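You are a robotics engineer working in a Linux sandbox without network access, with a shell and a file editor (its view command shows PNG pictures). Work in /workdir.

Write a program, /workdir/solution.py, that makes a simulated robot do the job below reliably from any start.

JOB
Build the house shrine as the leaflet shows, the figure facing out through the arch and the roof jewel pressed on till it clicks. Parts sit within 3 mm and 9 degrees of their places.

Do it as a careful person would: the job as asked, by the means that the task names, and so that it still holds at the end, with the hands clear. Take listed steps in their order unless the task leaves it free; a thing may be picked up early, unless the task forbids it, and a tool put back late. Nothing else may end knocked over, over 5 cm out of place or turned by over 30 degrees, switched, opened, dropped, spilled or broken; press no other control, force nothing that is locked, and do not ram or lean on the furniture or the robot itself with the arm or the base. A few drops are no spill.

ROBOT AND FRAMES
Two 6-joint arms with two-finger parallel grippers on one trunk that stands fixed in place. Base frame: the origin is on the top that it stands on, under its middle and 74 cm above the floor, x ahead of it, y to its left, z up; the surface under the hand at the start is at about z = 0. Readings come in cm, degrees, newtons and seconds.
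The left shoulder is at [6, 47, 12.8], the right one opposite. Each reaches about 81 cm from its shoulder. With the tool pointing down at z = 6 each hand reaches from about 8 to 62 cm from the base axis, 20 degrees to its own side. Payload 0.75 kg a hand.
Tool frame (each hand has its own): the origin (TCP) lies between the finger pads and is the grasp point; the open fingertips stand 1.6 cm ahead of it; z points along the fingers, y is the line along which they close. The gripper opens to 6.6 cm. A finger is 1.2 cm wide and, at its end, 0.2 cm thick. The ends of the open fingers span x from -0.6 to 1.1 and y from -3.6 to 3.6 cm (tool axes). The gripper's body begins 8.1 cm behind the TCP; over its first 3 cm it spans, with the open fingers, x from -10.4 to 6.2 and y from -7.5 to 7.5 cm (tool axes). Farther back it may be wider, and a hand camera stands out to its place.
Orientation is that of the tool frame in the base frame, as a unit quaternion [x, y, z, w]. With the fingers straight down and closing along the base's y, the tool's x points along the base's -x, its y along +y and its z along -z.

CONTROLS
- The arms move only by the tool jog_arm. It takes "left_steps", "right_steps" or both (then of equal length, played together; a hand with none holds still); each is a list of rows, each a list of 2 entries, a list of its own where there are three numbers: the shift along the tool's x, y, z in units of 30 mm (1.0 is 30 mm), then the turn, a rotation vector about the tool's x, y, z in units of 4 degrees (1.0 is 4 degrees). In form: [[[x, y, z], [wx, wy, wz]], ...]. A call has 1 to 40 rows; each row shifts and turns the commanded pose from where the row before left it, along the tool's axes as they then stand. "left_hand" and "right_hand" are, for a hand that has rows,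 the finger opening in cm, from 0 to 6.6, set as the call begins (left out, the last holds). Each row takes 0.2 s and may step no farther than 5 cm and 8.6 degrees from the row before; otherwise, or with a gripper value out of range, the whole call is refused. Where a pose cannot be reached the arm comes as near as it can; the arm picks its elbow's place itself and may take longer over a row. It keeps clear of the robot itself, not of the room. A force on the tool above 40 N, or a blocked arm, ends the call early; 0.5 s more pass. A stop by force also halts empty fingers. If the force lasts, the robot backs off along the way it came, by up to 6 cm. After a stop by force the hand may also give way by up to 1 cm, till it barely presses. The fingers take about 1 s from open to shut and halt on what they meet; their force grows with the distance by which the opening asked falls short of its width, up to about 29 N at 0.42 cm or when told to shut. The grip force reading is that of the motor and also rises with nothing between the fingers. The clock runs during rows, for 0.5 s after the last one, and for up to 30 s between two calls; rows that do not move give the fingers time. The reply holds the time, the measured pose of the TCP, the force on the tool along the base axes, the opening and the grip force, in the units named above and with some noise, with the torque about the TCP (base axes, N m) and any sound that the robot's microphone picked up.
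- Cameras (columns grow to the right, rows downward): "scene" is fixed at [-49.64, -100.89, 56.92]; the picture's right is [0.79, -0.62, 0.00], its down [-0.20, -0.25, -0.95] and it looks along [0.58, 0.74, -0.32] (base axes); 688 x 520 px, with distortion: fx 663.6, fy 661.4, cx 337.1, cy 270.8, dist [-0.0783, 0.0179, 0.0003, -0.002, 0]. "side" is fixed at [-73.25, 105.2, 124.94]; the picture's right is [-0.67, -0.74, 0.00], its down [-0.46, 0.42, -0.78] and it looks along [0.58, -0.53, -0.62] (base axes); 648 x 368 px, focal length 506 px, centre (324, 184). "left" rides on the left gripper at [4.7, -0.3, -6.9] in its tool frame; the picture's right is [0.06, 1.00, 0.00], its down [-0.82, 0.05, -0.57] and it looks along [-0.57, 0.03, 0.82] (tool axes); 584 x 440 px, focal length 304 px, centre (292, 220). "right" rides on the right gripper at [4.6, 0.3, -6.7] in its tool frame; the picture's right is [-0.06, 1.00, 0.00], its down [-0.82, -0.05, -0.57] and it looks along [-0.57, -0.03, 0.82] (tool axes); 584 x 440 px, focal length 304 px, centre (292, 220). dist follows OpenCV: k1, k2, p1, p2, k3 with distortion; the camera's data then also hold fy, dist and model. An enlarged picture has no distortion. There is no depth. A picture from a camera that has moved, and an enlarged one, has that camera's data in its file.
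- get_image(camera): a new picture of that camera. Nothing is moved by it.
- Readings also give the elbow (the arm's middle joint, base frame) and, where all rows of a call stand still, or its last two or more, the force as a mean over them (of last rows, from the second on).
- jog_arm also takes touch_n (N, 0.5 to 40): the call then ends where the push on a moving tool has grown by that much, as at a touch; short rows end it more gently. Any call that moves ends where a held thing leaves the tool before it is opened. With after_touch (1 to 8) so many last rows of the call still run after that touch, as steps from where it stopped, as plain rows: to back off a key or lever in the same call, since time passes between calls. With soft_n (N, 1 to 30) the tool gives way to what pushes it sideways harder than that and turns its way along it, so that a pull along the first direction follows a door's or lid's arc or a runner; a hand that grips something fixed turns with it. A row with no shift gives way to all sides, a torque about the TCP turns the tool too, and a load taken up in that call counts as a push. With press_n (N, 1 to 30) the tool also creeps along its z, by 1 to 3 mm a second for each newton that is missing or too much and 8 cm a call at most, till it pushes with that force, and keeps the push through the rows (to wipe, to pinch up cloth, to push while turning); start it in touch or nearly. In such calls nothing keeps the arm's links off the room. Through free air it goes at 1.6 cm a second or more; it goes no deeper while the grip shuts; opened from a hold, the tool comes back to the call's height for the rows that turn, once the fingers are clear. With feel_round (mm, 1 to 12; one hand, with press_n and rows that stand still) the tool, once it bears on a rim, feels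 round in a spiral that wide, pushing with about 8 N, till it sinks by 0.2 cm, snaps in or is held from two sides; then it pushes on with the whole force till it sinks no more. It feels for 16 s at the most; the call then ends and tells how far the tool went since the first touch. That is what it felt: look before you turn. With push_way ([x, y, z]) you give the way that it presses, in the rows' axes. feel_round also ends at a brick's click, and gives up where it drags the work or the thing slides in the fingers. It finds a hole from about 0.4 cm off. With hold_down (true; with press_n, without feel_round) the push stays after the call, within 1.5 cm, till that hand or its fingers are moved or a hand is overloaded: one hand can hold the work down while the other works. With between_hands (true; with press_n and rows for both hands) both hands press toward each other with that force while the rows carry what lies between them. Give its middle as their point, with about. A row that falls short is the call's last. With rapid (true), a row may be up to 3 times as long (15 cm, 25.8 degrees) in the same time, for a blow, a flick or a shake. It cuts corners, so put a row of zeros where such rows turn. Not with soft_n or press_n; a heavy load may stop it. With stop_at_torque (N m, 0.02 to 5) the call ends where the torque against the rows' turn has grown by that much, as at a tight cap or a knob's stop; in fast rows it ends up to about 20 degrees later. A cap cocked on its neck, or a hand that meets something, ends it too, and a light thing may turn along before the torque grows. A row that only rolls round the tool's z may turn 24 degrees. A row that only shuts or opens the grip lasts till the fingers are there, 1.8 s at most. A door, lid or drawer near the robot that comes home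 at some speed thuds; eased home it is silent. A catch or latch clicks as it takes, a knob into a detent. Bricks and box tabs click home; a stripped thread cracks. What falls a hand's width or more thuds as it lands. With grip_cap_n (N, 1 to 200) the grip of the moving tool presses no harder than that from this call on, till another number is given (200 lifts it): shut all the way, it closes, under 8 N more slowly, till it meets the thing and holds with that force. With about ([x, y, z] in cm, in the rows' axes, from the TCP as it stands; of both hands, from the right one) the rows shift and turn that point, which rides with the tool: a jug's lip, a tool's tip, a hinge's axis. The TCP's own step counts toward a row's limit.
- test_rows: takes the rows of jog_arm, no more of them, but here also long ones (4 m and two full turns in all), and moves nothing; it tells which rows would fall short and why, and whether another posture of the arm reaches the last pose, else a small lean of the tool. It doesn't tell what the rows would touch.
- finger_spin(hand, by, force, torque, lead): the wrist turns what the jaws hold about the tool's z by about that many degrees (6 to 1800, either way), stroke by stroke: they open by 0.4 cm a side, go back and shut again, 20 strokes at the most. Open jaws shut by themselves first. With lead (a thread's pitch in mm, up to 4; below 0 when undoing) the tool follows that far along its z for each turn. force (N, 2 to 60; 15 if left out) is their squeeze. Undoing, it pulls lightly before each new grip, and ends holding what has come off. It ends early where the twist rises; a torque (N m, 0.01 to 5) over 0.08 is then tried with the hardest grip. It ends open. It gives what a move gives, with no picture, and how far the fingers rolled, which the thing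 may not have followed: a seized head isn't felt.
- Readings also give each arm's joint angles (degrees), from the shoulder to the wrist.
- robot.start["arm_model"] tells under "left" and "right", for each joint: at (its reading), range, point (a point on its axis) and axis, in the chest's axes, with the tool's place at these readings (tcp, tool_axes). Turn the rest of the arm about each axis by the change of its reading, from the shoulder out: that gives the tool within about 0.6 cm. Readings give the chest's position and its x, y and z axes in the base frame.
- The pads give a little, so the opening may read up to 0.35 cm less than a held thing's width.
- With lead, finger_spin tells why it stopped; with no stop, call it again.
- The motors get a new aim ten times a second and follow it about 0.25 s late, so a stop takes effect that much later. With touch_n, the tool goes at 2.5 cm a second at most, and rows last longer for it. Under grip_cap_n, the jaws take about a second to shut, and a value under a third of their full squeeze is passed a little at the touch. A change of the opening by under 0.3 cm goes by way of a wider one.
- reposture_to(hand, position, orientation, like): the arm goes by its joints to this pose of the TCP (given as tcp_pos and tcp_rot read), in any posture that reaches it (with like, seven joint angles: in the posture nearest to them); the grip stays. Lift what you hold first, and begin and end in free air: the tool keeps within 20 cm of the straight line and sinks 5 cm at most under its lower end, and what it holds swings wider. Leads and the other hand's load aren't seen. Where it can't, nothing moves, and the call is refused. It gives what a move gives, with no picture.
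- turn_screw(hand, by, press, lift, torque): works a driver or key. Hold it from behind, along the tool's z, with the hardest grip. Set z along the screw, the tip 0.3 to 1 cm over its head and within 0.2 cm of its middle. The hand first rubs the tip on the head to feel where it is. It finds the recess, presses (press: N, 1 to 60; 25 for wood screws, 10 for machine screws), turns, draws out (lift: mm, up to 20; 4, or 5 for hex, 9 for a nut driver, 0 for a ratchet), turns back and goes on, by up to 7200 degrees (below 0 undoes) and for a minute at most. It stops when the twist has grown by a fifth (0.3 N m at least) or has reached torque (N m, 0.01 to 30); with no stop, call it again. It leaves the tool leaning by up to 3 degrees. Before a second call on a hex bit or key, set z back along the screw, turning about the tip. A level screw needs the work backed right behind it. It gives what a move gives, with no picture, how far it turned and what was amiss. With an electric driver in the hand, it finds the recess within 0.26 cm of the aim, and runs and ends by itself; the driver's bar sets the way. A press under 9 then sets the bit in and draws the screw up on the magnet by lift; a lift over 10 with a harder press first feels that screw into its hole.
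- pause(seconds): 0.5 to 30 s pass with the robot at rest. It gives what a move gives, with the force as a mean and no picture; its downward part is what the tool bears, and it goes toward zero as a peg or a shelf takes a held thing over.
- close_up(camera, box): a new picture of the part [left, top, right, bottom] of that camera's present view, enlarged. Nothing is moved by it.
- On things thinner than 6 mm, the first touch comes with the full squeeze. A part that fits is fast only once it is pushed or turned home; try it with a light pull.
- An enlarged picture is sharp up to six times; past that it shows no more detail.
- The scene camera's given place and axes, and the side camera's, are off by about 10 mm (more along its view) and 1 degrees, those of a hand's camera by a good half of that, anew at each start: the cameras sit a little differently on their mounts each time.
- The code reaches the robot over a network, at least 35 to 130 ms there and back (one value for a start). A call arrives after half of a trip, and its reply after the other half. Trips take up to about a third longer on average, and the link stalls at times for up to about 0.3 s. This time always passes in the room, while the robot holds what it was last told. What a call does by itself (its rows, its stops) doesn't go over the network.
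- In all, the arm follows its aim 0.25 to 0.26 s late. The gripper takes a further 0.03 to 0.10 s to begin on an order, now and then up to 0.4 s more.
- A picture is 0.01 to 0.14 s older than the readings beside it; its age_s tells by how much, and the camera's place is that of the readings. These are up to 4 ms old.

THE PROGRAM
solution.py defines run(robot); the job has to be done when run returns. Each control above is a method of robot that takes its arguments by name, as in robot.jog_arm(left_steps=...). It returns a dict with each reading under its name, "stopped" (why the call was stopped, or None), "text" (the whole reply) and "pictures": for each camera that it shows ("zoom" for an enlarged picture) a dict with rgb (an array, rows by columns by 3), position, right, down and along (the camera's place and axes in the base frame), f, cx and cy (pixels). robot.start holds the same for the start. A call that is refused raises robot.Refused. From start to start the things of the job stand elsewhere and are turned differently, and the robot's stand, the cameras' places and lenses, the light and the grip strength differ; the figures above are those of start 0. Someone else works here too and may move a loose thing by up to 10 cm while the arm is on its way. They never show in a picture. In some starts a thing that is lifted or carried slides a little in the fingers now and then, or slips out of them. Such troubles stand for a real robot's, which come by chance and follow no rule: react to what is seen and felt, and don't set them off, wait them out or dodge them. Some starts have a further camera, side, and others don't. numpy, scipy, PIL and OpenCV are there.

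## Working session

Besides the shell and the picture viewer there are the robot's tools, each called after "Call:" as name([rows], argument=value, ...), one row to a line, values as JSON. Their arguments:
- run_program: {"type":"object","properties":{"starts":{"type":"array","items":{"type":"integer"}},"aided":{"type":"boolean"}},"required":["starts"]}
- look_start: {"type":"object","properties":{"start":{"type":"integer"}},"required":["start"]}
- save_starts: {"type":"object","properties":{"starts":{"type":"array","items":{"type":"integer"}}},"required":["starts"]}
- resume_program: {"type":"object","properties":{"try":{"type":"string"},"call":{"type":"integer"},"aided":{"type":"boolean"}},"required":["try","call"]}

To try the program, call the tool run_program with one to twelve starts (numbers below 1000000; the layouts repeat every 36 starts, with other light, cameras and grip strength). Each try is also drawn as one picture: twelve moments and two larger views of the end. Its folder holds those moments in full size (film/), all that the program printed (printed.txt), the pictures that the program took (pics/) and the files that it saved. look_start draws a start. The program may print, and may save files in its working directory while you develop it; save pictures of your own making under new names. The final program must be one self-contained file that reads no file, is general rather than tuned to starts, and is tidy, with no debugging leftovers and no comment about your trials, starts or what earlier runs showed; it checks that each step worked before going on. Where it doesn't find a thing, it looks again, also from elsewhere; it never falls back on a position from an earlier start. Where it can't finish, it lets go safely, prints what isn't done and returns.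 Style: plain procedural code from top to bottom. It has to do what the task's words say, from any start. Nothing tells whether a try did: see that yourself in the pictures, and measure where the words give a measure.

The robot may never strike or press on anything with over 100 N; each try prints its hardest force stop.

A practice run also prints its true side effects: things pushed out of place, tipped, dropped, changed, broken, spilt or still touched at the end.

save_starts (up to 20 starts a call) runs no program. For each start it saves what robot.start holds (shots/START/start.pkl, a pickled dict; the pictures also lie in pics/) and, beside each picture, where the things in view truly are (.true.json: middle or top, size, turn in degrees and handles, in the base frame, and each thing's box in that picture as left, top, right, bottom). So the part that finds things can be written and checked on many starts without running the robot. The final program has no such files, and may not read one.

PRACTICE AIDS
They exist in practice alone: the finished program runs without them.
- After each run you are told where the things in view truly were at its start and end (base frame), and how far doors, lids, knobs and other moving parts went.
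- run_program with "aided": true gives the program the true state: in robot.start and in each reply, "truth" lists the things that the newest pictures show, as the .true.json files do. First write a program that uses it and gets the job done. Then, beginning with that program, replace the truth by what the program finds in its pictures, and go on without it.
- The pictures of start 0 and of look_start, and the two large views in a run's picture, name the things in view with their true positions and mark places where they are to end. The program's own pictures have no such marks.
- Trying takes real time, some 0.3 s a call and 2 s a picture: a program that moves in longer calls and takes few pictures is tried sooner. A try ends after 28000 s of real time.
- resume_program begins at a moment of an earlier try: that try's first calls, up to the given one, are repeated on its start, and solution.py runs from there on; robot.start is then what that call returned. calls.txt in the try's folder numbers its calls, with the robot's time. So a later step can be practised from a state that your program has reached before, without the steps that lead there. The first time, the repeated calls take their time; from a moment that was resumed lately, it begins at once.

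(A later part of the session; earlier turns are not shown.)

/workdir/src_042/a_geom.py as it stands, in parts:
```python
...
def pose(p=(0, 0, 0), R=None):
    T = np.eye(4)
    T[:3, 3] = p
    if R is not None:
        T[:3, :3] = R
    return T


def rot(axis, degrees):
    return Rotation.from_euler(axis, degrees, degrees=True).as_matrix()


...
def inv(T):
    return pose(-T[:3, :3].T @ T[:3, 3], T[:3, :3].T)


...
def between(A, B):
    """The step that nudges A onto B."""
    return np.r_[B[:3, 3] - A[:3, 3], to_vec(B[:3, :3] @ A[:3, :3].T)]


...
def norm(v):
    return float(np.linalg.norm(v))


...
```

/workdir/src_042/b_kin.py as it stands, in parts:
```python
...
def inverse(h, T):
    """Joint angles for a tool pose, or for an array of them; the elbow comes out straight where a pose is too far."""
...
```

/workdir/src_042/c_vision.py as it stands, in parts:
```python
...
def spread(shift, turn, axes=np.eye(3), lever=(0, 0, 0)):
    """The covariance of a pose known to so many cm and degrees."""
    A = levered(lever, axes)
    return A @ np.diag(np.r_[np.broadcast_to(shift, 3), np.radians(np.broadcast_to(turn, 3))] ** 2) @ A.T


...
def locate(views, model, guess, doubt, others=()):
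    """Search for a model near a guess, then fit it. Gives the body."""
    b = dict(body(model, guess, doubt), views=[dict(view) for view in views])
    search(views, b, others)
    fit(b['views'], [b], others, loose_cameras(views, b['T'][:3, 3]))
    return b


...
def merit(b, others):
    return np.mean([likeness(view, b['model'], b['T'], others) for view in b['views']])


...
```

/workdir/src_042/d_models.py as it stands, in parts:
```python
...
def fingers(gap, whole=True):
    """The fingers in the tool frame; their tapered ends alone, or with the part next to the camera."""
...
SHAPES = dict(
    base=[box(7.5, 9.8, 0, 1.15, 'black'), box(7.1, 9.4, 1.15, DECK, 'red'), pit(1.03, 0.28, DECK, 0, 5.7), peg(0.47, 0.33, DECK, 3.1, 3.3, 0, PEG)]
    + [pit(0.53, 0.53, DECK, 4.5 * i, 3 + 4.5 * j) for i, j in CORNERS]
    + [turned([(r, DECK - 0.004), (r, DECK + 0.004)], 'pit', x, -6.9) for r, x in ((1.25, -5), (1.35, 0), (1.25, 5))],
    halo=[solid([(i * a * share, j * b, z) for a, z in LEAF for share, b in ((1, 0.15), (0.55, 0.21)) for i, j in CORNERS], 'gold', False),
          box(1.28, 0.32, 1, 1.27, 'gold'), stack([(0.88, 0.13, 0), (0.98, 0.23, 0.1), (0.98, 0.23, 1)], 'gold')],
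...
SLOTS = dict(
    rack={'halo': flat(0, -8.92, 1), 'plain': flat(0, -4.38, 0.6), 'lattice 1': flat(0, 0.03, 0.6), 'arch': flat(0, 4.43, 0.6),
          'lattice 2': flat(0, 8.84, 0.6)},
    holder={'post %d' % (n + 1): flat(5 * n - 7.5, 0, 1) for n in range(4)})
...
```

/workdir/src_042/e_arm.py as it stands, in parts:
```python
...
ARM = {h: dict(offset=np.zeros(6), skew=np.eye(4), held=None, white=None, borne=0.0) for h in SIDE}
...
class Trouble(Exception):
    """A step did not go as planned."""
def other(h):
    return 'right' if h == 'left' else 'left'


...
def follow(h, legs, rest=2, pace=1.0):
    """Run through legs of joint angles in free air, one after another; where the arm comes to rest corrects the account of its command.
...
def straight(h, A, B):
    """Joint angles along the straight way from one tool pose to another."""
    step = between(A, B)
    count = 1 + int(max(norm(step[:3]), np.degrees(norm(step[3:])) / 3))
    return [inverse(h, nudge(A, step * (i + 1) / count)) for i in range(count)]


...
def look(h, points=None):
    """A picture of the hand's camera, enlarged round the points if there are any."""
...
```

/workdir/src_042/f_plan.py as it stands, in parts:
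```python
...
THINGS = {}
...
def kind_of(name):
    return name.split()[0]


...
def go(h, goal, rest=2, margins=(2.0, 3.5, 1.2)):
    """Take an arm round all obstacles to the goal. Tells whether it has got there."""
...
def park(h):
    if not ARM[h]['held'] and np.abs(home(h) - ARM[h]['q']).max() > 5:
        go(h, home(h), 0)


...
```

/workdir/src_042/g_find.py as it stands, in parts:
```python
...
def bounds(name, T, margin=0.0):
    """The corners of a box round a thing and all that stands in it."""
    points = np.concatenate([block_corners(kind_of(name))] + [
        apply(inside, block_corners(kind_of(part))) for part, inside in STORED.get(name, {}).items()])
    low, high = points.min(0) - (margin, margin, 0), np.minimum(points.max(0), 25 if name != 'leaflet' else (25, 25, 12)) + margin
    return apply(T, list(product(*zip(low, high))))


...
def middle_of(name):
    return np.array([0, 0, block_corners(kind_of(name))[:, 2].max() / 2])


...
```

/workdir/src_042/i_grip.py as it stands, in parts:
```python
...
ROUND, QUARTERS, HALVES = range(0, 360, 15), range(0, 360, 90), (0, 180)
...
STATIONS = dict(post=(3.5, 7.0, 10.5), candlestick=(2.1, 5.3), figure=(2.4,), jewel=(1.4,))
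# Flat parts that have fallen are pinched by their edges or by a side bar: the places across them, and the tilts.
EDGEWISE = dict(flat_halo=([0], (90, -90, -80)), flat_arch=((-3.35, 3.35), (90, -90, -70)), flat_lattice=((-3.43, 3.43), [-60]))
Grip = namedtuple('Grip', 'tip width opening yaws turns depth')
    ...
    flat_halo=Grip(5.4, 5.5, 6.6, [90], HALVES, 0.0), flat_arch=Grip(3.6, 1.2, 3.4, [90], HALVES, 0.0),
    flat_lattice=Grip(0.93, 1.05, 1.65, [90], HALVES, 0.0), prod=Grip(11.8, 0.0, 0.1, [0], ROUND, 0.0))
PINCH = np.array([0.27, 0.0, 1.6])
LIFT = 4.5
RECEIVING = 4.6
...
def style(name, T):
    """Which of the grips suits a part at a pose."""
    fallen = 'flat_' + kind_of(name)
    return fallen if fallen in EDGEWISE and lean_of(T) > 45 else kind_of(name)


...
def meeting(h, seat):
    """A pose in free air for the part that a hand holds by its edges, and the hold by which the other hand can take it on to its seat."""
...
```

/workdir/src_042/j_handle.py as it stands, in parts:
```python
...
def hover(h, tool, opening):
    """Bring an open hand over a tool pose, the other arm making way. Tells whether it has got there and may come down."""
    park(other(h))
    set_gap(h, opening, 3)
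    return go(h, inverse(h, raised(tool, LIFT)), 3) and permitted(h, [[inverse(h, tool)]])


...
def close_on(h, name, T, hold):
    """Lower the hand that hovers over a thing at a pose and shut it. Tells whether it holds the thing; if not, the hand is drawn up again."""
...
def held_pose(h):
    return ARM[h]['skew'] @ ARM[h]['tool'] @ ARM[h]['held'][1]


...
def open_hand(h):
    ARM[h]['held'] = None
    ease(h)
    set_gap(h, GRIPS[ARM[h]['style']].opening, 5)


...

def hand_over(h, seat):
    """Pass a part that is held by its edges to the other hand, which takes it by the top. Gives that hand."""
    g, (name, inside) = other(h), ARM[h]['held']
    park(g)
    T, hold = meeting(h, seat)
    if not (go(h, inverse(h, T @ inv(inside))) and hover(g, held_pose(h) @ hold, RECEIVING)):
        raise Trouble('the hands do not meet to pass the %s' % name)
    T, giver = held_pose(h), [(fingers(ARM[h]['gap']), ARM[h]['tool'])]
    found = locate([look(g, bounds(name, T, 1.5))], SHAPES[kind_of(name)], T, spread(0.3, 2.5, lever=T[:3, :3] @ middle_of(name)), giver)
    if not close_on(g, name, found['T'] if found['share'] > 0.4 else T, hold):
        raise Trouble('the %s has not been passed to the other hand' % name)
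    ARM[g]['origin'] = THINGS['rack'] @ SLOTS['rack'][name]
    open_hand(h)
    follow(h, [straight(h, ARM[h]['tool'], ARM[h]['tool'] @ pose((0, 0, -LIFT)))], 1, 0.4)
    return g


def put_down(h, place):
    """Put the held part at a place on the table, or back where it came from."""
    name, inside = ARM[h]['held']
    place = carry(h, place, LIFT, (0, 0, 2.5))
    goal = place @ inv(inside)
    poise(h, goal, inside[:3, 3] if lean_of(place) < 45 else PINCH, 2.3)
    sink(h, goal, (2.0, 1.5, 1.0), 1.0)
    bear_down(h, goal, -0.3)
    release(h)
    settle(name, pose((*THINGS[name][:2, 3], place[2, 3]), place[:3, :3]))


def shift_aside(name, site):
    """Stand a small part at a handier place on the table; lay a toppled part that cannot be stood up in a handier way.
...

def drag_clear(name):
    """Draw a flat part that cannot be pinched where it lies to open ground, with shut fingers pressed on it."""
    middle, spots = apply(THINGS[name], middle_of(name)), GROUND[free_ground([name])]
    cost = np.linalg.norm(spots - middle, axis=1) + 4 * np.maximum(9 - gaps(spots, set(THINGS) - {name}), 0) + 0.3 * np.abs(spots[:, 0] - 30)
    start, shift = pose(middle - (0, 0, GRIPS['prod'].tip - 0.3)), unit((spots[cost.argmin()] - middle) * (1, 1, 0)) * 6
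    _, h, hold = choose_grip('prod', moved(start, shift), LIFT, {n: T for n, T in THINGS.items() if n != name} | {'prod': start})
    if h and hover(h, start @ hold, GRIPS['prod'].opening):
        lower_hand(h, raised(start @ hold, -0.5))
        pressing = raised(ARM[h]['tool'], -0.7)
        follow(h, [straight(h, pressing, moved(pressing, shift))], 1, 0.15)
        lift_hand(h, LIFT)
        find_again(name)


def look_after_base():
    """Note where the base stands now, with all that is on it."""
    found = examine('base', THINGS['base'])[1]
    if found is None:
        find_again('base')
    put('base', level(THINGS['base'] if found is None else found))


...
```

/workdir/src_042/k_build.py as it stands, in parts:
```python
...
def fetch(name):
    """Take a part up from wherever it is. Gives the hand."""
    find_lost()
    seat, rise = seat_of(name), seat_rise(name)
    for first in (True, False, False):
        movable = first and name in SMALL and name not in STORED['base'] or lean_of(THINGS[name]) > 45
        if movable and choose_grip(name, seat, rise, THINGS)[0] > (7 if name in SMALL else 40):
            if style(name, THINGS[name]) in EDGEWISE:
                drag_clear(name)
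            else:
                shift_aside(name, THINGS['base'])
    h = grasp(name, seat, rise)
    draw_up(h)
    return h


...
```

View /tmp/a.png

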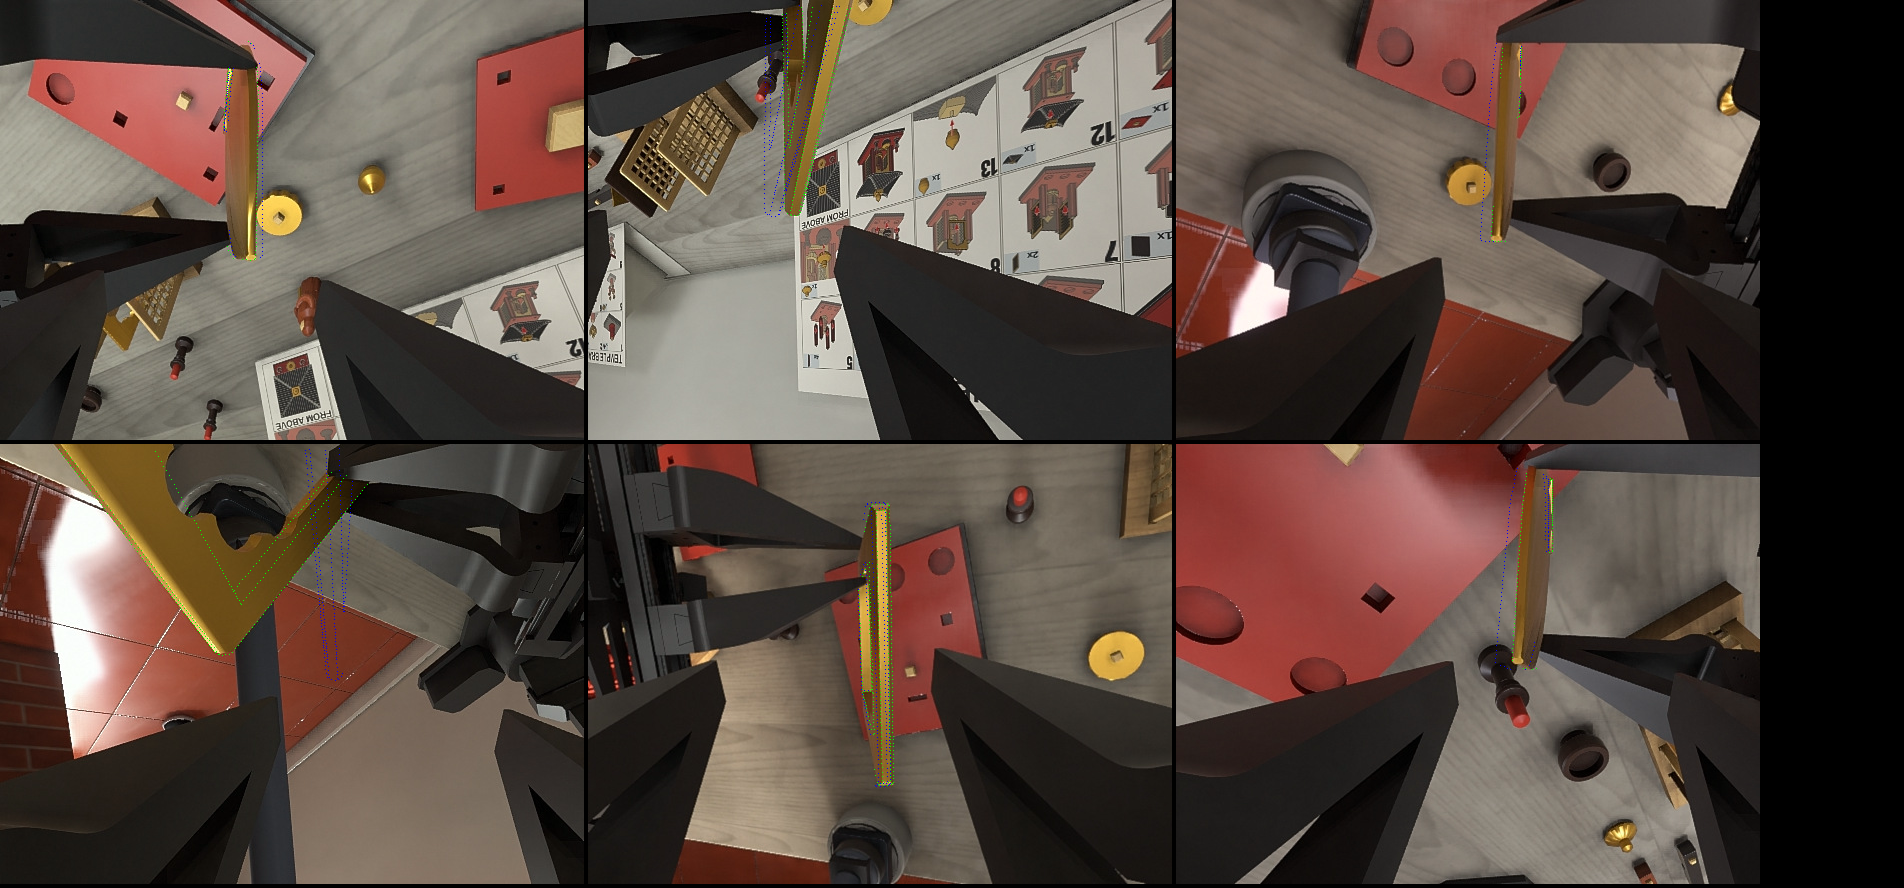

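```bash
cd /workdir && python - <<'E'
import re
def sub(f,a,b):
    s=open(f).read(); assert s.count(a)==1,(f,a,s.count(a)); open(f,'w').write(s.replace(a,b))
f='src/i_grip.py'
sub(f,", flat_lattice=((-3.43, 3.43), [-60]))",")")
sub(f,"""    flat_lattice=Grip(0.93, 1.05, 1.65, [90], HALVES, 0.0), prod=Grip""","""    prod=Grip""")
sub(f,"# Flat parts that have fallen are pinched by their edges or by a side bar: the places across them, and the tilts.","# Lying flat, the halo is pinched by its edges and the arch by a side bar: the places across them, and the tilts.")
f='src/j_handle.py'
s=open(f).read()
i,j=s.index('def drag_clear'),s.index('def look_after_base')
s=s[:i]+s[j:]
i,j=s.index('def hand_over'),s.index('def put_down')
s=s[:i]+'''def swung_pose(h):
    """The pose of a part that may have swung between the fingers of one hand, as the other hand sees it."""
    name, T, tool = ARM[h]['held'][0], held_pose(h), ARM[h]['tool']
    views, giver, pivot = [look(other(h), bounds(name, T, 1.5))], [(fingers(ARM[h]['gap']), tool)], tool @ pose(PINCH)
    guesses = [pivot @ pose(R=rot('y', angle)) @ inv(pivot) @ T for angle in range(-60, 61, 10)]
    found = [locate(views, SHAPES[kind_of(name)], P, spread(0.3, 3.0, lever=P[:3, :3] @ middle_of(name)), giver) for P in guesses]
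    best = max(found, key=lambda b: b['share'] + b['suits'] + merit(b, giver))
    return best['T'] if best['share'] > 0.4 else T


def hand_over(h, seat):
    """Pass a part that is held by its edges to the other hand, which takes it by the top. Gives that hand."""
    g, name = other(h), ARM[h]['held'][0]
    for _ in range(4):
        park(g)
        T, hold = meeting(h, seat)
        if go(h, inverse(h, T @ inv(ARM[h]['held'][1]))) and hover(g, held_pose(h) @ hold, RECEIVING):
            seen = swung_pose(h)
            ARM[h]['held'] = (name, inv(ARM[h]['tool']) @ seen)
            if np.degrees(norm(between(T, seen)[3:])) < 9 and close_on(g, name, seen, hold):
                ARM[g]['origin'] = THINGS['rack'] @ SLOTS['rack'][name]
                open_hand(h)
                follow(h, [straight(h, ARM[h]['tool'], ARM[h]['tool'] @ pose((0, 0, -LIFT)))], 1, 0.4)
                return g
    raise Trouble('the %s has not been passed to the other hand' % name)


'''+s[j:]
open(f,'w').write(s)
f='src/k_build.py'
sub(f,"""            if style(name, THINGS[name]) in EDGEWISE:
                drag_clear(name)
            else:
                shift_aside(name, THINGS['base'])
""","""            shift_aside(name, THINGS['base'])
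""")
E
diff <(sed -n '/^def fetch/,/^def seat_part/p' src_041/k_build.py) <(sed -n '/^def fetch/,/^def seat_part/p' src/k_build.py); cat src/a_geom.py src/b_kin.py src/e_arm.py
```

```text
import re
from collections import namedtuple
from itertools import product

import cv2
import numpy as np
from scipy.linalg import block_diag
from scipy.ndimage import percentile_filter
from scipy.sparse.csgraph import dijkstra
from scipy.spatial import ConvexHull
from scipy.spatial.distance import cdist
from scipy.spatial.transform import Rotation


# ---------------------------------------------------------------- poses (4x4, cm)

def pose(p=(0, 0, 0), R=None):
    T = np.eye(4)
    T[:3, 3] = p
    if R is not None:
        T[:3, :3] = R
    return T


def rot(axis, degrees):
    return Rotation.from_euler(axis, degrees, degrees=True).as_matrix()


def from_vec(v):
    return cv2.Rodrigues(np.asarray(v, float))[0]


def to_vec(R):
    return Rotation.from_matrix(R).as_rotvec()


def flat(x, y, z=0.0, yaw=0.0):
    return pose((x, y, z), rot('z', yaw))


def inv(T):
    return pose(-T[:3, :3].T @ T[:3, 3], T[:3, :3].T)


def apply(T, points):
    return np.asarray(points, float) @ T[:3, :3].T + T[:3, 3]


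def nudge(T, step):
    """The pose shifted by step[:3] and turned about its origin by step[3:] (outer axes)."""
    return pose(T[:3, 3] + step[:3], from_vec(step[3:]) @ T[:3, :3])


def moved(T, shift):
    return pose(shift) @ T


def raised(T, height):
    return moved(T, (0, 0, height))


def between(A, B):
    """The step that nudges A onto B."""
    return np.r_[B[:3, 3] - A[:3, 3], to_vec(B[:3, :3] @ A[:3, :3].T)]


def yaw_of(T):
    return np.degrees(np.arctan2(T[1, 0] - T[0, 1], T[0, 0] + T[1, 1]))


def level(T):
    return flat(T[0, 3], T[1, 3], 0, yaw_of(T))


def lean_of(T):
    return np.degrees(np.arccos(np.clip(T[2, 2], -1, 1)))


def wrap(degrees, period=360.0):
    return (degrees + period / 2) % period - period / 2


def unit(v):
    v = np.asarray(v, float)
    return v / (np.linalg.norm(v, axis=-1, keepdims=True) + 1e-12)


def norm(v):
    return float(np.linalg.norm(v))


# ---------------------------------------------------------------- convex solids

def solid(points, stuff, creases=True):
    """A convex piece of one material: its planes, and its edges with the faces beside them."""
    points = np.asarray(points, float)
    hull = ConvexHull(points)
    planes, face = np.unique(np.round(hull.equations, 5) + 0.0, axis=0, return_inverse=True)
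    face = face.ravel()
    edges = []
    for i, triangle in enumerate(hull.simplices):
        for k, j in enumerate(hull.neighbors[i]):
            if i < j and planes[face[i], :3] @ planes[face[j], :3] < 0.9999:
                edges.append((triangle[(k + 1) % 3], triangle[(k + 2) % 3], face[i], face[j]))
    edges = np.array(edges)
    bend = np.sum(planes[edges[:, 2], :3] * planes[edges[:, 3], :3], axis=1)
    return dict(points=points, planes=planes, edges=edges, stuff=stuff, sharp=(bend < 0.6) & creases, round=False)


def stack(levels, stuff, x=0.0, y=0.0, creases=True):
    """A rectangular piece from its (half width, half depth, height) levels."""
    return solid([(x + i * a, y + j * b, z) for a, b, z in levels for i in (-1, 1) for j in (-1, 1)], stuff, creases)


def box(a, b, z0, z1, stuff, x=0.0, y=0.0, creases=True):
    return stack([(a, b, z0), (a, b, z1)], stuff, x, y, creases)


def turned(profile, stuff, x=0.0, y=0.0, squash=1.0, creases=False):
    """A round piece from its (radius, height) profile."""
    angles = np.arange(24) * np.pi / 12
    points = [(x + r * np.cos(a), y + squash * r * np.sin(a), z) for r, z in profile for a in angles]
    return dict(solid(points, stuff, creases), round=(x, y, squash) == (0, 0, 1))


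def joined(parts):
    """One model from several, each with its pose."""
    return [dict(piece, points=apply(T, piece['points']), planes=piece['planes'] @ inv(T), round=False) for model, T in parts for piece in model]


# ---------------------------------------------------------------- arm kinematics (degrees)

SIDE = dict(left=1.0, right=-1.0)
SHOULDER = {h: np.array([6.0, 47.0 * s, 12.8]) for h, s in SIDE.items()}
UPPER, CRANK, FORE, HAND = 30.0, 5.955, 30.0, 19.98
JOINTS = [0, 1, 3, 4, 5, 6]
LOWEST = np.array([-170, -95, 26, -170, 12, -171.0])
HIGHEST = np.array([170, 66, 165, 170, 122, 171.0])


def turn_y(a):
    c, s = np.cos(a), np.sin(a)
    return np.array([[c, 0, s], [0, 1, 0], [-s, 0, c]])


def turn_z(a):
    c, s = np.cos(a), np.sin(a)
    return np.array([[c, -s, 0], [s, c, 0], [0, 0, 1]])


def chain(h, q):
    """The tool's pose, and each joint's axis and a point on it."""
    a, sign = np.radians(q), -SIDE[h]
    R0 = turn_z(sign * a[0])
    R1 = R0 @ turn_y(a[1])
    R2 = R1 @ turn_y(a[2])
    R3 = R2 @ turn_z(sign * a[3])
    R4 = R3 @ turn_y(a[4])
    elbow = SHOULDER[h] + R1 @ (CRANK, 0, UPPER)
    wrist = elbow + R2[:, 2] * FORE
    axes = np.array([sign * R0[:, 2], R0[:, 1], R0[:, 1], sign * R2[:, 2], R3[:, 1], sign * R4[:, 2]])
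    points = np.array([SHOULDER[h], SHOULDER[h], elbow, wrist, wrist, wrist])
    return pose(wrist + R4[:, 2] * HAND, R4 @ turn_z(sign * a[5])), axes, points


def forward(h, q):
    return chain(h, q)[0]


def jacobian(h, q):
    """The tool's shift (cm) and turn (radians) for one degree of each joint."""
    T, axes, points = chain(h, q)
    return np.radians(np.vstack([np.cross(axes, T[:3, 3] - points).T, axes.T]))


def inverse(h, T):
    """Joint angles for a tool pose, or for an array of them; the elbow comes out straight where a pose is too far."""
    x, y, z = np.moveaxis(T[..., :3, 3] - HAND * T[..., :3, 2] - SHOULDER[h], -1, 0)
    upper, crank, sign = np.hypot(UPPER, CRANK), np.arctan2(CRANK, UPPER), -SIDE[h]
    bend = np.arccos(np.clip((x * x + y * y + z * z - upper ** 2 - FORE ** 2) / (2 * upper * FORE), -1, 1))
    lift = np.arctan2(np.hypot(x, y), z) - np.arctan2(FORE * np.sin(bend), upper + FORE * np.cos(bend))
    waist, (a, b, c) = np.arctan2(y, x), np.moveaxis(T[..., :3, :3], (-2, -1), (0, 1))
    a, b = np.cos(waist) * a + np.sin(waist) * b, np.cos(waist) * b - np.sin(waist) * a
    a, c = np.cos(lift + bend) * a - np.sin(lift + bend) * c, np.sin(lift + bend) * a + np.cos(lift + bend) * c
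    return np.degrees(np.stack([sign * waist, lift - crank, bend + crank, sign * np.arctan2(b[2], a[2]),
                                np.arccos(np.clip(c[2], -1, 1)), sign * np.arctan2(c[1], -c[0])], -1))


def aim(yaw, tilt=0.0):
    """Fingers down, the camera facing yaw; tilt swings the fingertips that way."""
    return turn_z(np.radians(yaw)) @ turn_y(np.radians(180.0 - tilt))


# ---------------------------------------------------------------- moving the arms and taking pictures

NOMINAL = {h: SHOULDER[h].copy() for h in SIDE}
BAND = np.array([0.15, 0.7, 0.3, 0.12, 0.2, 0.12])  # degrees by which friction makes each joint lag
WIDE = 6.6
DETAIL = 30.0  # pixels to a cm in enlarged pictures
ARM = {h: dict(offset=np.zeros(6), skew=np.eye(4), held=None, white=None, borne=0.0) for h in SIDE}
LINK = dict(robot=None, reply=None, clicked=False)


class Trouble(Exception):
    """A step did not go as planned."""


def other(h):
    return 'right' if h == 'left' else 'left'


def slack(h, q):
    """Degrees to the nearest end of the joint ranges that the program uses."""
    read = q - ARM[h]['offset']
    return np.minimum(read - LOWEST, HIGHEST - read).min(-1)


def read_pose(reply, h):
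    return pose(reply[h + '_tcp_pos'], Rotation.from_quat(reply[h + '_tcp_rot']).as_matrix())


def listen(reply):
    """Note whether the jewel's catch was last heard to take, or to let go."""
    for sound in re.findall('click|snap|pop', ' '.join(re.findall('heard:.*', reply.get('text', '')))):
        LINK['clicked'] = sound != 'pop' and 'roof' in STORED['base']
    return reply


def take_in(reply):
    LINK['reply'] = listen(reply)
    for h, arm in ARM.items():
        arm['q'] = inverse(h, moved(read_pose(reply, h), SHOULDER[h] - NOMINAL[h])) + arm['offset']
        arm['gap'], arm['borne'] = reply[h + '_finger_gap'], reply[h + '_ft_force'][2]
        arm['tool'] = forward(h, arm['q'])


def connect(robot):
    LINK['robot'] = robot
    take_in(robot.start)
    for h, arm in ARM.items():
        picture = robot.start['pictures'][h]
        axes = Rotation.from_matrix(np.c_[picture['right'], picture['down'], picture['along']]).as_matrix()
        arm['mount'] = inv(arm['tool']) @ pose(picture['position'], axes)
        arm['lens'] = dict(f=picture['f'], c=np.array([picture['cx'], picture['cy']]), size=np.array(picture['rgb'].shape[1::-1]))
        arm['command'] = arm['q'].copy()


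def as_rows(h, path):
    """The rows that lead through joint commands."""
    poses = [forward(h, q - ARM[h]['offset']) for q in path]
    steps = [inv(a) @ b for a, b in zip(poses, poses[1:])]
    return [[(s[:3, 3] / 3).tolist(), (np.degrees(to_vec(s[:3, :3])) / 4).tolist()] for s in steps]


def permitted(h, legs):
    """Whether the robot's own check finds the legs of a way clear of itself."""
    corners = np.array([ARM[h]['command']] + [leg[-1] for leg in legs])
    along = np.r_[0, np.cumsum(np.abs(np.diff(corners, axis=0)).max(1) + 0.01)]
    at = np.linspace(0, along[-1], 2 + min(int(along[-1] / 4), 39))
    rows = as_rows(h, np.array([np.interp(at, along, joint) for joint in corners.T]).T)
    try:
        return 'would meet' not in listen(LINK['robot'].test_rows(**{h + '_steps': rows}))['text']
    except LINK['robot'].Refused:
        return True


def play(h, commands, rest=2, **options):
    """Play joint commands as rows, then rest for some rows. Tells whether the arm could take them all."""
    arm, path = ARM[h], [ARM[h]['command']]
    for q in commands:
        step = between(forward(h, path[-1]), forward(h, q))
        path += list(np.linspace(path[-1], q, 2 + int(max(norm(step[:3]) / 4.6, np.degrees(norm(step[3:])) / 7.9)))[1:])
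    rows = as_rows(h, path) + [[[0.0] * 3] * 2] * rest
    for first in range(0, len(rows), 40):
        try:
            take_in(LINK['robot'].jog_arm(**{h + '_steps': rows[first:first + 40]}, **options))
        except LINK['robot'].Refused as refusal:
            raise Trouble('a move of the %s arm was refused: %s' % (h, refusal))
        stopped, short = LINK['reply']['stopped'], 'out of reach' in LINK['reply']['text']
        arm['command'] = arm['q'].copy() if stopped or short else path[min(first + 40, len(path) - 1)]
        if stopped:
            raise Trouble('the %s arm was stopped: %s' % (h, stopped))
        if short:
            return False
    return True


def led(h, path):
    """Commands for a path that run ahead of it by each joint's friction."""
    arm = ARM[h]
    lead, commands = np.clip(arm['command'] - arm['q'], -BAND, BAND), []
    for a, b in zip([arm['q']] + list(path), path):
        lead = np.clip(lead + 4 * (b - a), -BAND, BAND)
        commands.append(b + lead)
    return commands


def paced(h, path, pace):
    """The rows of a path of joint angles, speeding up and slowing down gently; pace is the share of full speed."""
    path = np.array(path)
    fine = np.concatenate([np.linspace(a, b, 2 + int(np.abs(b - a).max() / 3))[:-1] for a, b in zip(path, path[1:])] + [path[-1:]])
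    poses = [forward(h, q) for q in fine]
    steps = np.array([between(a, b) for a, b in zip(poses, poses[1:])])
    cost = np.max([np.linalg.norm(steps[:, :3], axis=1) / 4.0, np.degrees(np.linalg.norm(steps[:, 3:], axis=1)) / 7.2,
                   np.abs(np.diff(fine, axis=0)).max(1) / 9], axis=0) / pace
    along = np.r_[0, np.cumsum(cost)]
    count = int(np.ceil(along[-1])) + 2
    speed = np.minimum(np.minimum(np.arange(1, count + 1), np.arange(count, 0, -1)) / 3, 1)
    at = np.cumsum(speed) / speed.sum() * along[-1]
    return list(np.array([np.interp(at, along, joint) for joint in fine.T]).T)


def follow(h, legs, rest=2, pace=1.0):
    """Run through legs of joint angles in free air, one after another; where the arm comes to rest corrects the account of its command.
    Tells whether it has got to the end."""
    arm, rows = ARM[h], []
    for leg in legs:
        rows += paced(h, [rows[-1] if rows else arm['q']] + list(leg), pace)
    arrived = play(h, led(h, rows) + rows[-1:] * 2, max(rest - 1, 0))
    arm['command'] = arm['command'] + 0.35 * (arm['q'] - arm['command'])
    return arrived


def straight(h, A, B):
    """Joint angles along the straight way from one tool pose to another."""
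    step = between(A, B)
    count = 1 + int(max(norm(step[:3]), np.degrees(norm(step[3:])) / 3))
    return [inverse(h, nudge(A, step * (i + 1) / count)) for i in range(count)]


def set_gap(h, gap, rest=4):
    play(h, [], rest, **{h + '_hand': float(gap)})


def whiteness(image):
    """The colour of the grey table."""
    a = image[::3, ::3].reshape(-1, 3).astype(np.float32)
    grey = (np.ptp(a, axis=1) < 0.3 * a.mean(1)) & (a.mean(1) > 70) & (a.mean(1) < 200)
    return np.median(a[grey], axis=0) if grey.sum() > 500 else np.float32(COLOURS['table'])


def camera(h, q=None):
    arm = ARM[h]
    return dict(arm['lens'], T=(arm['tool'] if q is None else forward(h, q)) @ arm['mount'])


def look(h, points=None):
    """A picture of the hand's camera, enlarged round the points if there are any."""
    arm, picture = ARM[h], None
    if points is not None:
        size, far = arm['lens']['size'], norm(np.mean(points, axis=0) - camera(h)['T'][:3, 3])
        uv = np.clip(project(camera(h), points), 0, size)
        half = size * max(np.max((np.ptp(uv, axis=0) + 16) / size), arm['lens']['f'] / (DETAIL * far), 0.2) / 2
        if half[0] < 0.46 * size[0]:
            middle = np.clip((uv.min(0) + uv.max(0)) / 2, half, size - half)
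            box_ = [int(round(v)) for v in np.r_[middle - half, middle + half]]
            picture = listen(LINK['robot'].close_up(camera=h, box=box_))['pictures']['zoom']
    if picture is None:
        picture = listen(LINK['robot'].get_image(camera=h))['pictures'][h]
    image = picture['rgb']
    return dict(camera(h), f=picture['f'], c=np.array([picture['cx'], picture['cy']]), img=image, layers={}, arm=h,
                read=arm['q'] - arm['offset'], gap=arm['gap'], hand=[(fingers(arm['gap']), arm['tool'])], partner=ARM[other(h)]['q'].copy(),
                white=whiteness(image) if arm['white'] is None else arm['white'])
```

```bash
cd /workdir && cat src/f_plan.py src/h_learn.py; sed -n 244,252p src/i_grip.py; sed -n 1,14p src/j_handle.py; tail -4 src/j_handle.py
```

```text
# ---------------------------------------------------------------- keeping clear of things

THINGS = {}
ROOM = dict(floor=15.0, wall=52.0)
DICE = np.random.default_rng(1)
FINGER_BALLS = [(x, y, z, r) for xs, y, z, r in (
    ((-0.1, 0.65), 0.13, 1.47, 0.13), ((-0.25, 0.27, 0.75), 0.33, 0.7, 0.26), ((-0.45, 0.75), 0.58, -0.3, 0.42), ((-0.7, 0.8), 0.85, -1.5, 0.6),
    ((-1, 1), 1.25, -3, 0.85), ((-1.5, 1.4), 1.5, -4.7, 1.15), ((-1.3, 1.3), 2.0, -6.8, 1.5)) for x in xs]
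BODY_BALLS = [(0, y, -10, 2.3) for y in (-5.6, -2.8, 0, 2.8, 5.6)] + [
    (4.9, 0, -7.8, 1.8), (3.5, 0, -10.5, 2.5), (-4, 0, -12, 2.8), (-7.8, 0, -12.5, 3.4), (0, 0, -13.5, 3.8), (0, 0, -17, 3.4), (0, 0, -20.5, 3.6)]
FIXED_BALLS = np.array([(-max(z - 10, 0) * 0.4, 0, z, 5.5 if z < 13 else 3.5) for z in range(3, 70, 5)]
                       + [(*SHOULDER[h][:2], z, r) for h in SIDE for z, r in ((-4, 12), (5, 7.5))])
BULK = np.array([(0, 0, 0, 1.5)] + BODY_BALLS)


def kind_of(name):
    return name.split()[0]


def block_corners(kind):
    return np.array([(i * a, j * b, z) for a, b, z0, z1, _ in BLOCKS[kind] for i, j in CORNERS for z in (z0, z1)])


def frame_points(kind):
    """Points along the edges of a kind's rough solids."""
    points = []
    for a, b, z0, z1, r in BLOCKS[kind]:
        grid = np.stack(np.meshgrid(*[np.linspace(-1, 1, 2 + int(n / 0.7)) for n in (a, b, (z1 - z0) / 2)]), -1).reshape(-1, 3)
        grid = grid[np.sum(np.abs(grid) == 1, axis=1) > 1]
        across = unit(grid[:, :2]) if r else grid[:, :2]
        points.append(np.c_[across * (a, b), z0 + (grid[:, 2] + 1) * (z1 - z0) / 2])
    return np.concatenate(points)


FRAMES = {kind: frame_points(kind) for kind in BLOCKS}


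def hand_balls(gap, held=None):
    """Balls (x, y, z, radius) round the gripper and what it holds, in the tool frame."""
    balls = np.array([(x, s * (gap / 2 + y), z, r) for x, y, z, r in FINGER_BALLS for s in (-1, 1)] + BODY_BALLS)
    if held:
        points = apply(held[1], FRAMES[kind_of(held[0])])
        balls = np.r_[balls, np.c_[points, np.zeros(len(points))]]
    return balls


def arm_balls(h, q, hand):
    """The balls of the hand and of the links, in the base frame."""
    T, _, points = chain(h, q)
    share = np.linspace(0, 1, 7)[:, None]
    upper, fore = points[1] + share * (points[2] - points[1]), points[2] + share[1:-1] * (points[3] - points[2])
    return np.c_[apply(T, hand[:, :3]), hand[:, 3]], np.r_[np.c_[upper, np.full(7, 4.8)], np.c_[fore, (4.2, 4, 3.4, 3.2, 3.2)]]


def obstacles(h, skip=(), things=None, partner=True):
    """What an arm has to avoid: rounded boxes, and balls."""
    frames, sizes = [pose((0, 0, 50))], [(0, 0, 0, 0)]
    for name, T in (THINGS if things is None else things).items():
        if name not in skip:
            for a, b, z0, z1, r in BLOCKS[kind_of(name)]:
                frames.append(inv(T @ pose((0, 0, (z0 + z1) / 2))))
                sizes.append((a, b, (z1 - z0) / 2, r))
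    balls = [FIXED_BALLS]
    if partner:
        mate = ARM[other(h)]
        balls += arm_balls(other(h), mate['q'], hand_balls(mate['gap'], mate['held']))
    return dict(frames=np.array(frames), sizes=np.array(sizes), balls=np.concatenate(balls))


def box_distance(points, space):
    """The distance of each point from the nearest rounded box."""
    local = np.abs(points @ space['frames'][:, :3, :3].transpose(0, 2, 1) + space['frames'][:, None, :3, 3])
    sizes = space['sizes'][:, None]
    side = local[..., :2] - sizes[..., :2] + sizes[..., 3:]
    side = np.linalg.norm(np.maximum(side, 0), axis=2) + np.minimum(side.max(2), 0) - sizes[..., 3]
    up = local[..., 2] - sizes[..., 2]
    return (np.hypot(np.maximum(side, 0), np.maximum(up, 0)) + np.minimum(np.maximum(side, up), 0)).min(0)


def ball_distance(a, b):
    return (cdist(a[:, :3], b[:, :3]) - a[:, 3:] - b[:, 3]).min()


def body_room(tools):
    """How far the gripper at tool poses stays from the trunk, and from the zones round the arms' feet that the robot keeps out of."""
    x, y, z = np.moveaxis(tools[..., :3, :3] @ BULK[:, :3].T + tools[..., :3, 3:], -2, 0)
    trunk = np.hypot(0.93 * (x + 0.4 * np.maximum(z - 10, 0)), y) - np.interp(z, (10, 18), (5.5, 3.5))
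    foot = np.sqrt((x - 6) ** 2 + (np.abs(y) - 47) ** 2 + z ** 2) - 13.7
    return (trunk - BULK[:, 3]).min(-1), (foot - BULK[:, 3]).min(-1)


def clearance(h, q, hand, space):
    """The room left round an arm, and the room to the arms' feet and to what may stand on the table unseen (cm)."""
    front, links = arm_balls(h, q, hand)
    balls = np.r_[front, links[7:]]
    height = balls[:, 2] - balls[:, 3]
    room = min(np.min(box_distance(balls[:, :3], space) - balls[:, 3]), ball_distance(balls, space['balls']),
               ball_distance(front, links[:9]), np.min(ROOM['wall'] - balls[:, 0] - balls[:, 3]), height[balls[:, 3] > 1].min())
    unseen = np.maximum(ROOM['floor'], np.minimum(np.abs(balls[:, 1]) - 48, 15))
    return np.array([room, min(np.min(height - unseen), body_room(forward(h, q))[1] + 1)])


def home(h):
    return inverse(h, pose((22, 33 * SIDE[h], 28), aim(-35 * SIDE[h])))


def route(h, goal, margin):
    """Legs of joint angles that take an arm to the goal with room to spare, or None."""
    arm, space = ARM[h], obstacles(h)
    space['balls'][len(FIXED_BALLS):, 3] += max(2 * margin - 4, 0)
    hand, nodes = hand_balls(arm['gap'], arm['held']), [arm['q'], goal]
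    ends = [clearance(h, q, hand, space) - 0.2 for q in nodes]

    def roomy(q):
        need = np.min([room + np.abs(q - end).max() * np.array([0.08, 0.2]) for room, end in zip(ends, nodes)], axis=0)
        return np.all(clearance(h, q, hand, space) > np.minimum(need, margin))

    def free(i, j):
        count = 2 + int(np.sum(np.abs(nodes[i] - nodes[j]) * (1, 1, 0.8, 0.5, 0.5, 0.2)) / 2.2)
        return all(roomy(q) for q in DICE.permutation(np.linspace(nodes[i], nodes[j], count + 1)[1:-1]))

    known = {}
    for extra in (0, 40, 120, 240, 400):
        for n in range(extra):
            if n % 5 == 4:
                q = home(h) + DICE.normal(0, 15, 6)
            elif n % 3:
                share = np.clip(DICE.uniform(-0.3, 1.3), 0, 1)
                q = nodes[0] + share * (goal - nodes[0]) + DICE.normal((0, -8, -3, 0, 0, 0), (12, 12, 14, 15, 18, 15)) * (0.7 + extra / 200)
            else:
                q = inverse(h, moved(forward(h, nodes[n % 2]), DICE.normal((0, 0, 1), 0.55) * DICE.uniform(2, 14)))
            q = np.clip(q, LOWEST + arm['offset'], HIGHEST + arm['offset'])
            if roomy(q):
                nodes.append(q)
        scaled = np.array(nodes) * (1, 1, 0.8, 0.6, 0.6, 0.5)
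        cost = cdist(scaled, scaled) + 12
        for (i, j), fine in known.items():
            cost[i, j] = cost[j, i] = cost[i, j] if fine else 0
        for _ in range(150):
            total, before = dijkstra(cost, indices=0, return_predecessors=True)
            if np.isinf(total[1]):
                break
            way = [1]
            while way[0]:
                way.insert(0, before[way[0]])
            for i, j in zip(way, way[1:]):
                if (i, j) not in known:
                    known[i, j] = known[j, i] = free(i, j)
                if not known[i, j]:
                    cost[i, j] = cost[j, i] = 0
                    break
            else:
                return [[nodes[i]] for i in way[1:]]
    return None


def go(h, goal, rest=2, margins=(2.0, 3.5, 1.2)):
    """Take an arm round all obstacles to the goal. Tells whether it has got there."""
    for margin in margins:
        legs = route(h, goal, margin)
        if legs and permitted(h, legs) and follow(h, legs, rest, 0.8 if ARM[h]['held'] else 1.0):
            return True
    return False


def park(h):
    if not ARM[h]['held'] and np.abs(home(h) - ARM[h]['q']).max() > 5:
        go(h, home(h), 0)


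def hidden_share(eye, points, space, more_balls):
    """How many of the points a box or a ball hides from the eye."""
    frames, sizes = space['frames'], space['sizes']
    half = sizes[:, None, :3] - sizes[:, None, 3:] * (0.15, 0.15, 0)
    start = points @ frames[:, :3, :3].transpose(0, 2, 1) + frames[:, None, :3, 3]
    way = (eye - points) @ frames[:, :3, :3].transpose(0, 2, 1) + 1e-9
    near, far = (-np.sign(way) * half - start) / way, (np.sign(way) * half - start) / way
    hidden = ((near.max(2) < far.min(2)) & (near.max(2) > 0.01) & (near.max(2) < 1)).any(0)
    balls, way = np.r_[space['balls'], more_balls], eye - points
    arms = balls[:, None, :3] - points
    t = np.clip(np.sum(arms * way, axis=2) / np.sum(way * way, axis=1), 0, 1)
    return np.mean(hidden | (np.linalg.norm(arms - t[..., None] * way, axis=2) < balls[:, 3:]).any(0))


def vantages(h, points, far=(24, 38), rise=(25, 65), skip=(), unlike=(), spare=None):
    """Joint angles from which the hand's camera sees the points, the best first; unlike holds eyes to differ from."""
    arm, space, sight = ARM[h], obstacles(h), obstacles(h, skip)
    hand, centre, found = hand_balls(arm['gap'], arm['held']), np.mean(points, axis=0), []
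    if spare is not None:
        space['balls'] = np.r_[space['balls'], spare]
    for _ in range(2500):
        back = turn_z(DICE.uniform(-np.pi, np.pi)) @ turn_y(-np.radians(DICE.uniform(*rise)))
        R = back @ turn_y(-np.pi / 2) @ turn_z(DICE.uniform(-np.pi, np.pi)) @ turn_z(np.pi / 2) @ turn_y(DICE.uniform(0, 0.4)) @ turn_z(-np.pi / 2)
        eye = centre + back[:, 0] * DICE.uniform(*far)
        T = pose(eye, R) @ inv(arm['mount'])
        q = inverse(h, T)
        if slack(h, q) < 2 or abs(q[3]) > 100 or q[0] > 110 or clearance(h, q, hand, space).min() < 2.5:
            continue
        uv = project(camera(h, q), points)
        outside = np.mean(np.any((uv < 10) | (uv > arm['lens']['size'] - 10), axis=1))
        hidden = hidden_share(eye, points, sight, np.c_[apply(T, hand[:28, :3]), hand[:28, 3] * 1.3])
        if hidden + outside > 0.7:
            continue
        alike = max([0] + [(unit(eye - centre) @ unit(e - centre)) ** 2 for e in unlike])
        found.append((5 * (hidden + outside) + 3 * alike + np.abs(q - arm['q']).max() / 100, len(found), q))
        if len(found) == 120:
            break
    return [q for cost, _, q in sorted(found)]


def face(h, points, **wishes):
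    """Move a hand to where its camera sees the points, if it can."""
    return any(go(h, q, 3, [2.0]) for q in vantages(h, points, **wishes)[:5])


# ---------------------------------------------------------------- calibrating the arms on the base

def fit_mount(h, view):
    """Find how the camera sits on the gripper from where it sees the fingers."""
    arm = ARM[h]
    model = [solid(apply(inv(arm['mount']), piece['points']), 'black', False) for piece in fingers(arm['gap'], False)]
    views = [dict(v, T=np.eye(4), img=v['img'][:int(0.6 * len(v['img']))], layers={}, hand=[]) for v in view]
    found = body(model, np.eye(4), spread((0.4, 0.4, 0.8), 0.5))
    search(views, found)
    fit(views, [found])
    if found['share'] > 0.5:
        arm['mount'] = arm['mount'] @ inv(found['T'])


def refreshed(view):
    """The view as the present calibration places it."""
    h = view['arm']
    tool = forward(h, view['read'] + ARM[h]['offset'])
    return dict(view, T=tool @ ARM[h]['mount'], hand=[(view['hand'][0][0], tool)], white=ARM[h]['white'])


def calibrate(views, mounts):
    """Adjust joint offsets, mounts and the base's place till all sightings of the base agree."""
    sigma = np.r_[np.tile(np.r_[1.5, 1.5, 1.5, 4, 4, 4, [0.08] * 3, [0.005] * 3, [0.12] * 3], 2), 50, 50, 5]
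    for _ in range(6):
        x = np.concatenate([np.r_[ARM[h]['offset'], between(mounts[h], ARM[h]['mount']), SHOULDER[h] - NOMINAL[h]] for h in SIDE] + [np.zeros(3)])
        H, g = np.diag(sigma ** -2.0), -x / sigma ** 2
        for view in views:
            if 'sighting' in view:
                h = view['arm']
                tool, axes, points = chain(h, view['read'] + ARM[h]['offset'])
                eye = tool @ ARM[h]['mount']
                seen, R = eye @ view['sighting'], tool[:3, :3]
                J, first = np.zeros((6, 33)), 15 * (h == 'right')
                J[:, first:first + 6] = np.radians(np.vstack([np.cross(axes, seen[:3, 3] - points).T, axes.T]))
                J[:3, first + 6:first + 15] = np.c_[R, np.cross(R.T, seen[:3, 3] - eye[:3, 3]).T, np.eye(3)]
                J[3:, first + 9:first + 12] = R
                J[[0, 1, 5], [30, 31, 32]] = -1
                miss, W = between(seen, THINGS['base']), np.linalg.inv(spread((0.06, 0.06, 0.08), (0.25, 0.25, 0.12)))
                W = W / (1 + np.sqrt(miss @ W @ miss) / 5)
                H, g = H + J.T @ W @ J, g + J.T @ W @ miss
        step = np.linalg.solve(H, g)
        for h, part in zip(SIDE, (step[:15], step[15:30])):
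            ARM[h]['offset'] = ARM[h]['offset'] + part[:6]
            ARM[h]['command'] = ARM[h]['command'] + part[:6]
            ARM[h]['mount'] = nudge(ARM[h]['mount'], part[6:12])
            SHOULDER[h] += part[12:]
        THINGS['base'] = nudge(THINGS['base'], np.r_[step[30:32], 0, 0, 0, step[32]])
    take_in(LINK['reply'])


def sight_base(view, guesses, doubt):
    """Note in the view where it shows the base, as seen from the camera."""
    found = max((locate([view], SHAPES['base'], guess, doubt) for guess in guesses), key=lambda b: b['share'])
    T = found['T']
    shown = np.mean(np.all(np.abs(project(view, apply(T, block_corners('base'))) / view['img'].shape[1::-1] - 0.5) < 0.5, axis=1))
    if found['share'] > 0.72 and shown > 0.7:
        view['sighting'] = inv(view['T']) @ T
        return T
    return None


def first_sight(view):
    """Search a single view for the base."""
    _, T = peaks(volume([view])[0], 'base')
    return sight_base(view, [T @ flat(0, 0, 0, yaw) for yaw in (0, 180)], spread(1.3, 4.0))


def learn_arms():
    """Find the base, and calibrate both arms and cameras on it. Gives the views taken."""
    views, mounts = [], {h: ARM[h]['mount'] for h in SIDE}
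    park('right')
    for h in SIDE:
        own, eyes = [], []
        for attempt in range(14):
            sighted = sum('sighting' in v for v in own)
            if sighted == 7:
                break
            points = apply(THINGS['base'], block_corners('base')) if 'base' in THINGS else around(28, 2, 0, 12)
            face(h, points, far=(30, 44), rise=(32, 80), unlike=eyes, skip=['base'])
            own.append(look(h))
            eyes.append(own[-1]['T'][:3, 3])
            ARM[h]['white'] = np.median([whiteness(v['img']) for v in own], axis=0).astype(np.float32)
            if attempt == 1:
                fit_mount(h, own)
                mounts[h] = ARM[h]['mount']
            own[-1] = refreshed(own[-1])
            T = sight_base(own[-1], [THINGS['base']], spread(1.3, 2.5)) if sighted > 1 else first_sight(own[-1])
            if T is not None:
                THINGS.setdefault('base', flat(T[0, 3], T[1, 3], 0, yaw_of(T)))
                calibrate(views + own, mounts)
        if sum('sighting' in v for v in own) < 4:
            raise Trouble('the %s camera does not find the base' % h)
        views += own
        park(h)
    return [refreshed(v) for v in views]
            break
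        if all(norm(between(sites[n], sites[m]) * (1, 1, 1, 12, 12, 12)) > 3 for _, m, _ in checked):
            if n == 0 or choose_grip('base', sites[n], LIFT, {k: T for k, T in THINGS.items() if k not in blockers})[1]:
                cost, blockers = site_cost(sites[n], blockers)
                checked.append((cost + effort[n], n, blockers))
    _, n, blockers = min(checked, default=(0, 0, []))
    return sites[n], blockers


# ---------------------------------------------------------------- fine moves, picking up and putting down

SWING = np.array([0.8, 0.0, 1.2, 0.8, 1.0, 0.8])  # degrees that take up each joint's slack
DRAG = np.array([0.18, 0.0, 0.4, 0.17, 0.25, 0.15])
STIFFNESS = np.radians([43, 265, 227, 10, 37, 10])  # N m to a degree
STROKE = 1.2
LOST = {}


def pinned(h, goal, point, shoulder):
    """Joint angles with the given shoulder angle that put a point of the tool where the goal pose has it."""
    q, weights = inverse(h, goal), np.array([50, 50, 50, 0.7, 0.7, 2.0])
                    choose_grip(name, base @ SEATS[name], seat_rise(name) + 0.5, foreseen(base, name))[1] for name in SEATS if name not in SMALL):
                return
        except Trouble as trouble:
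            print(trouble)
```

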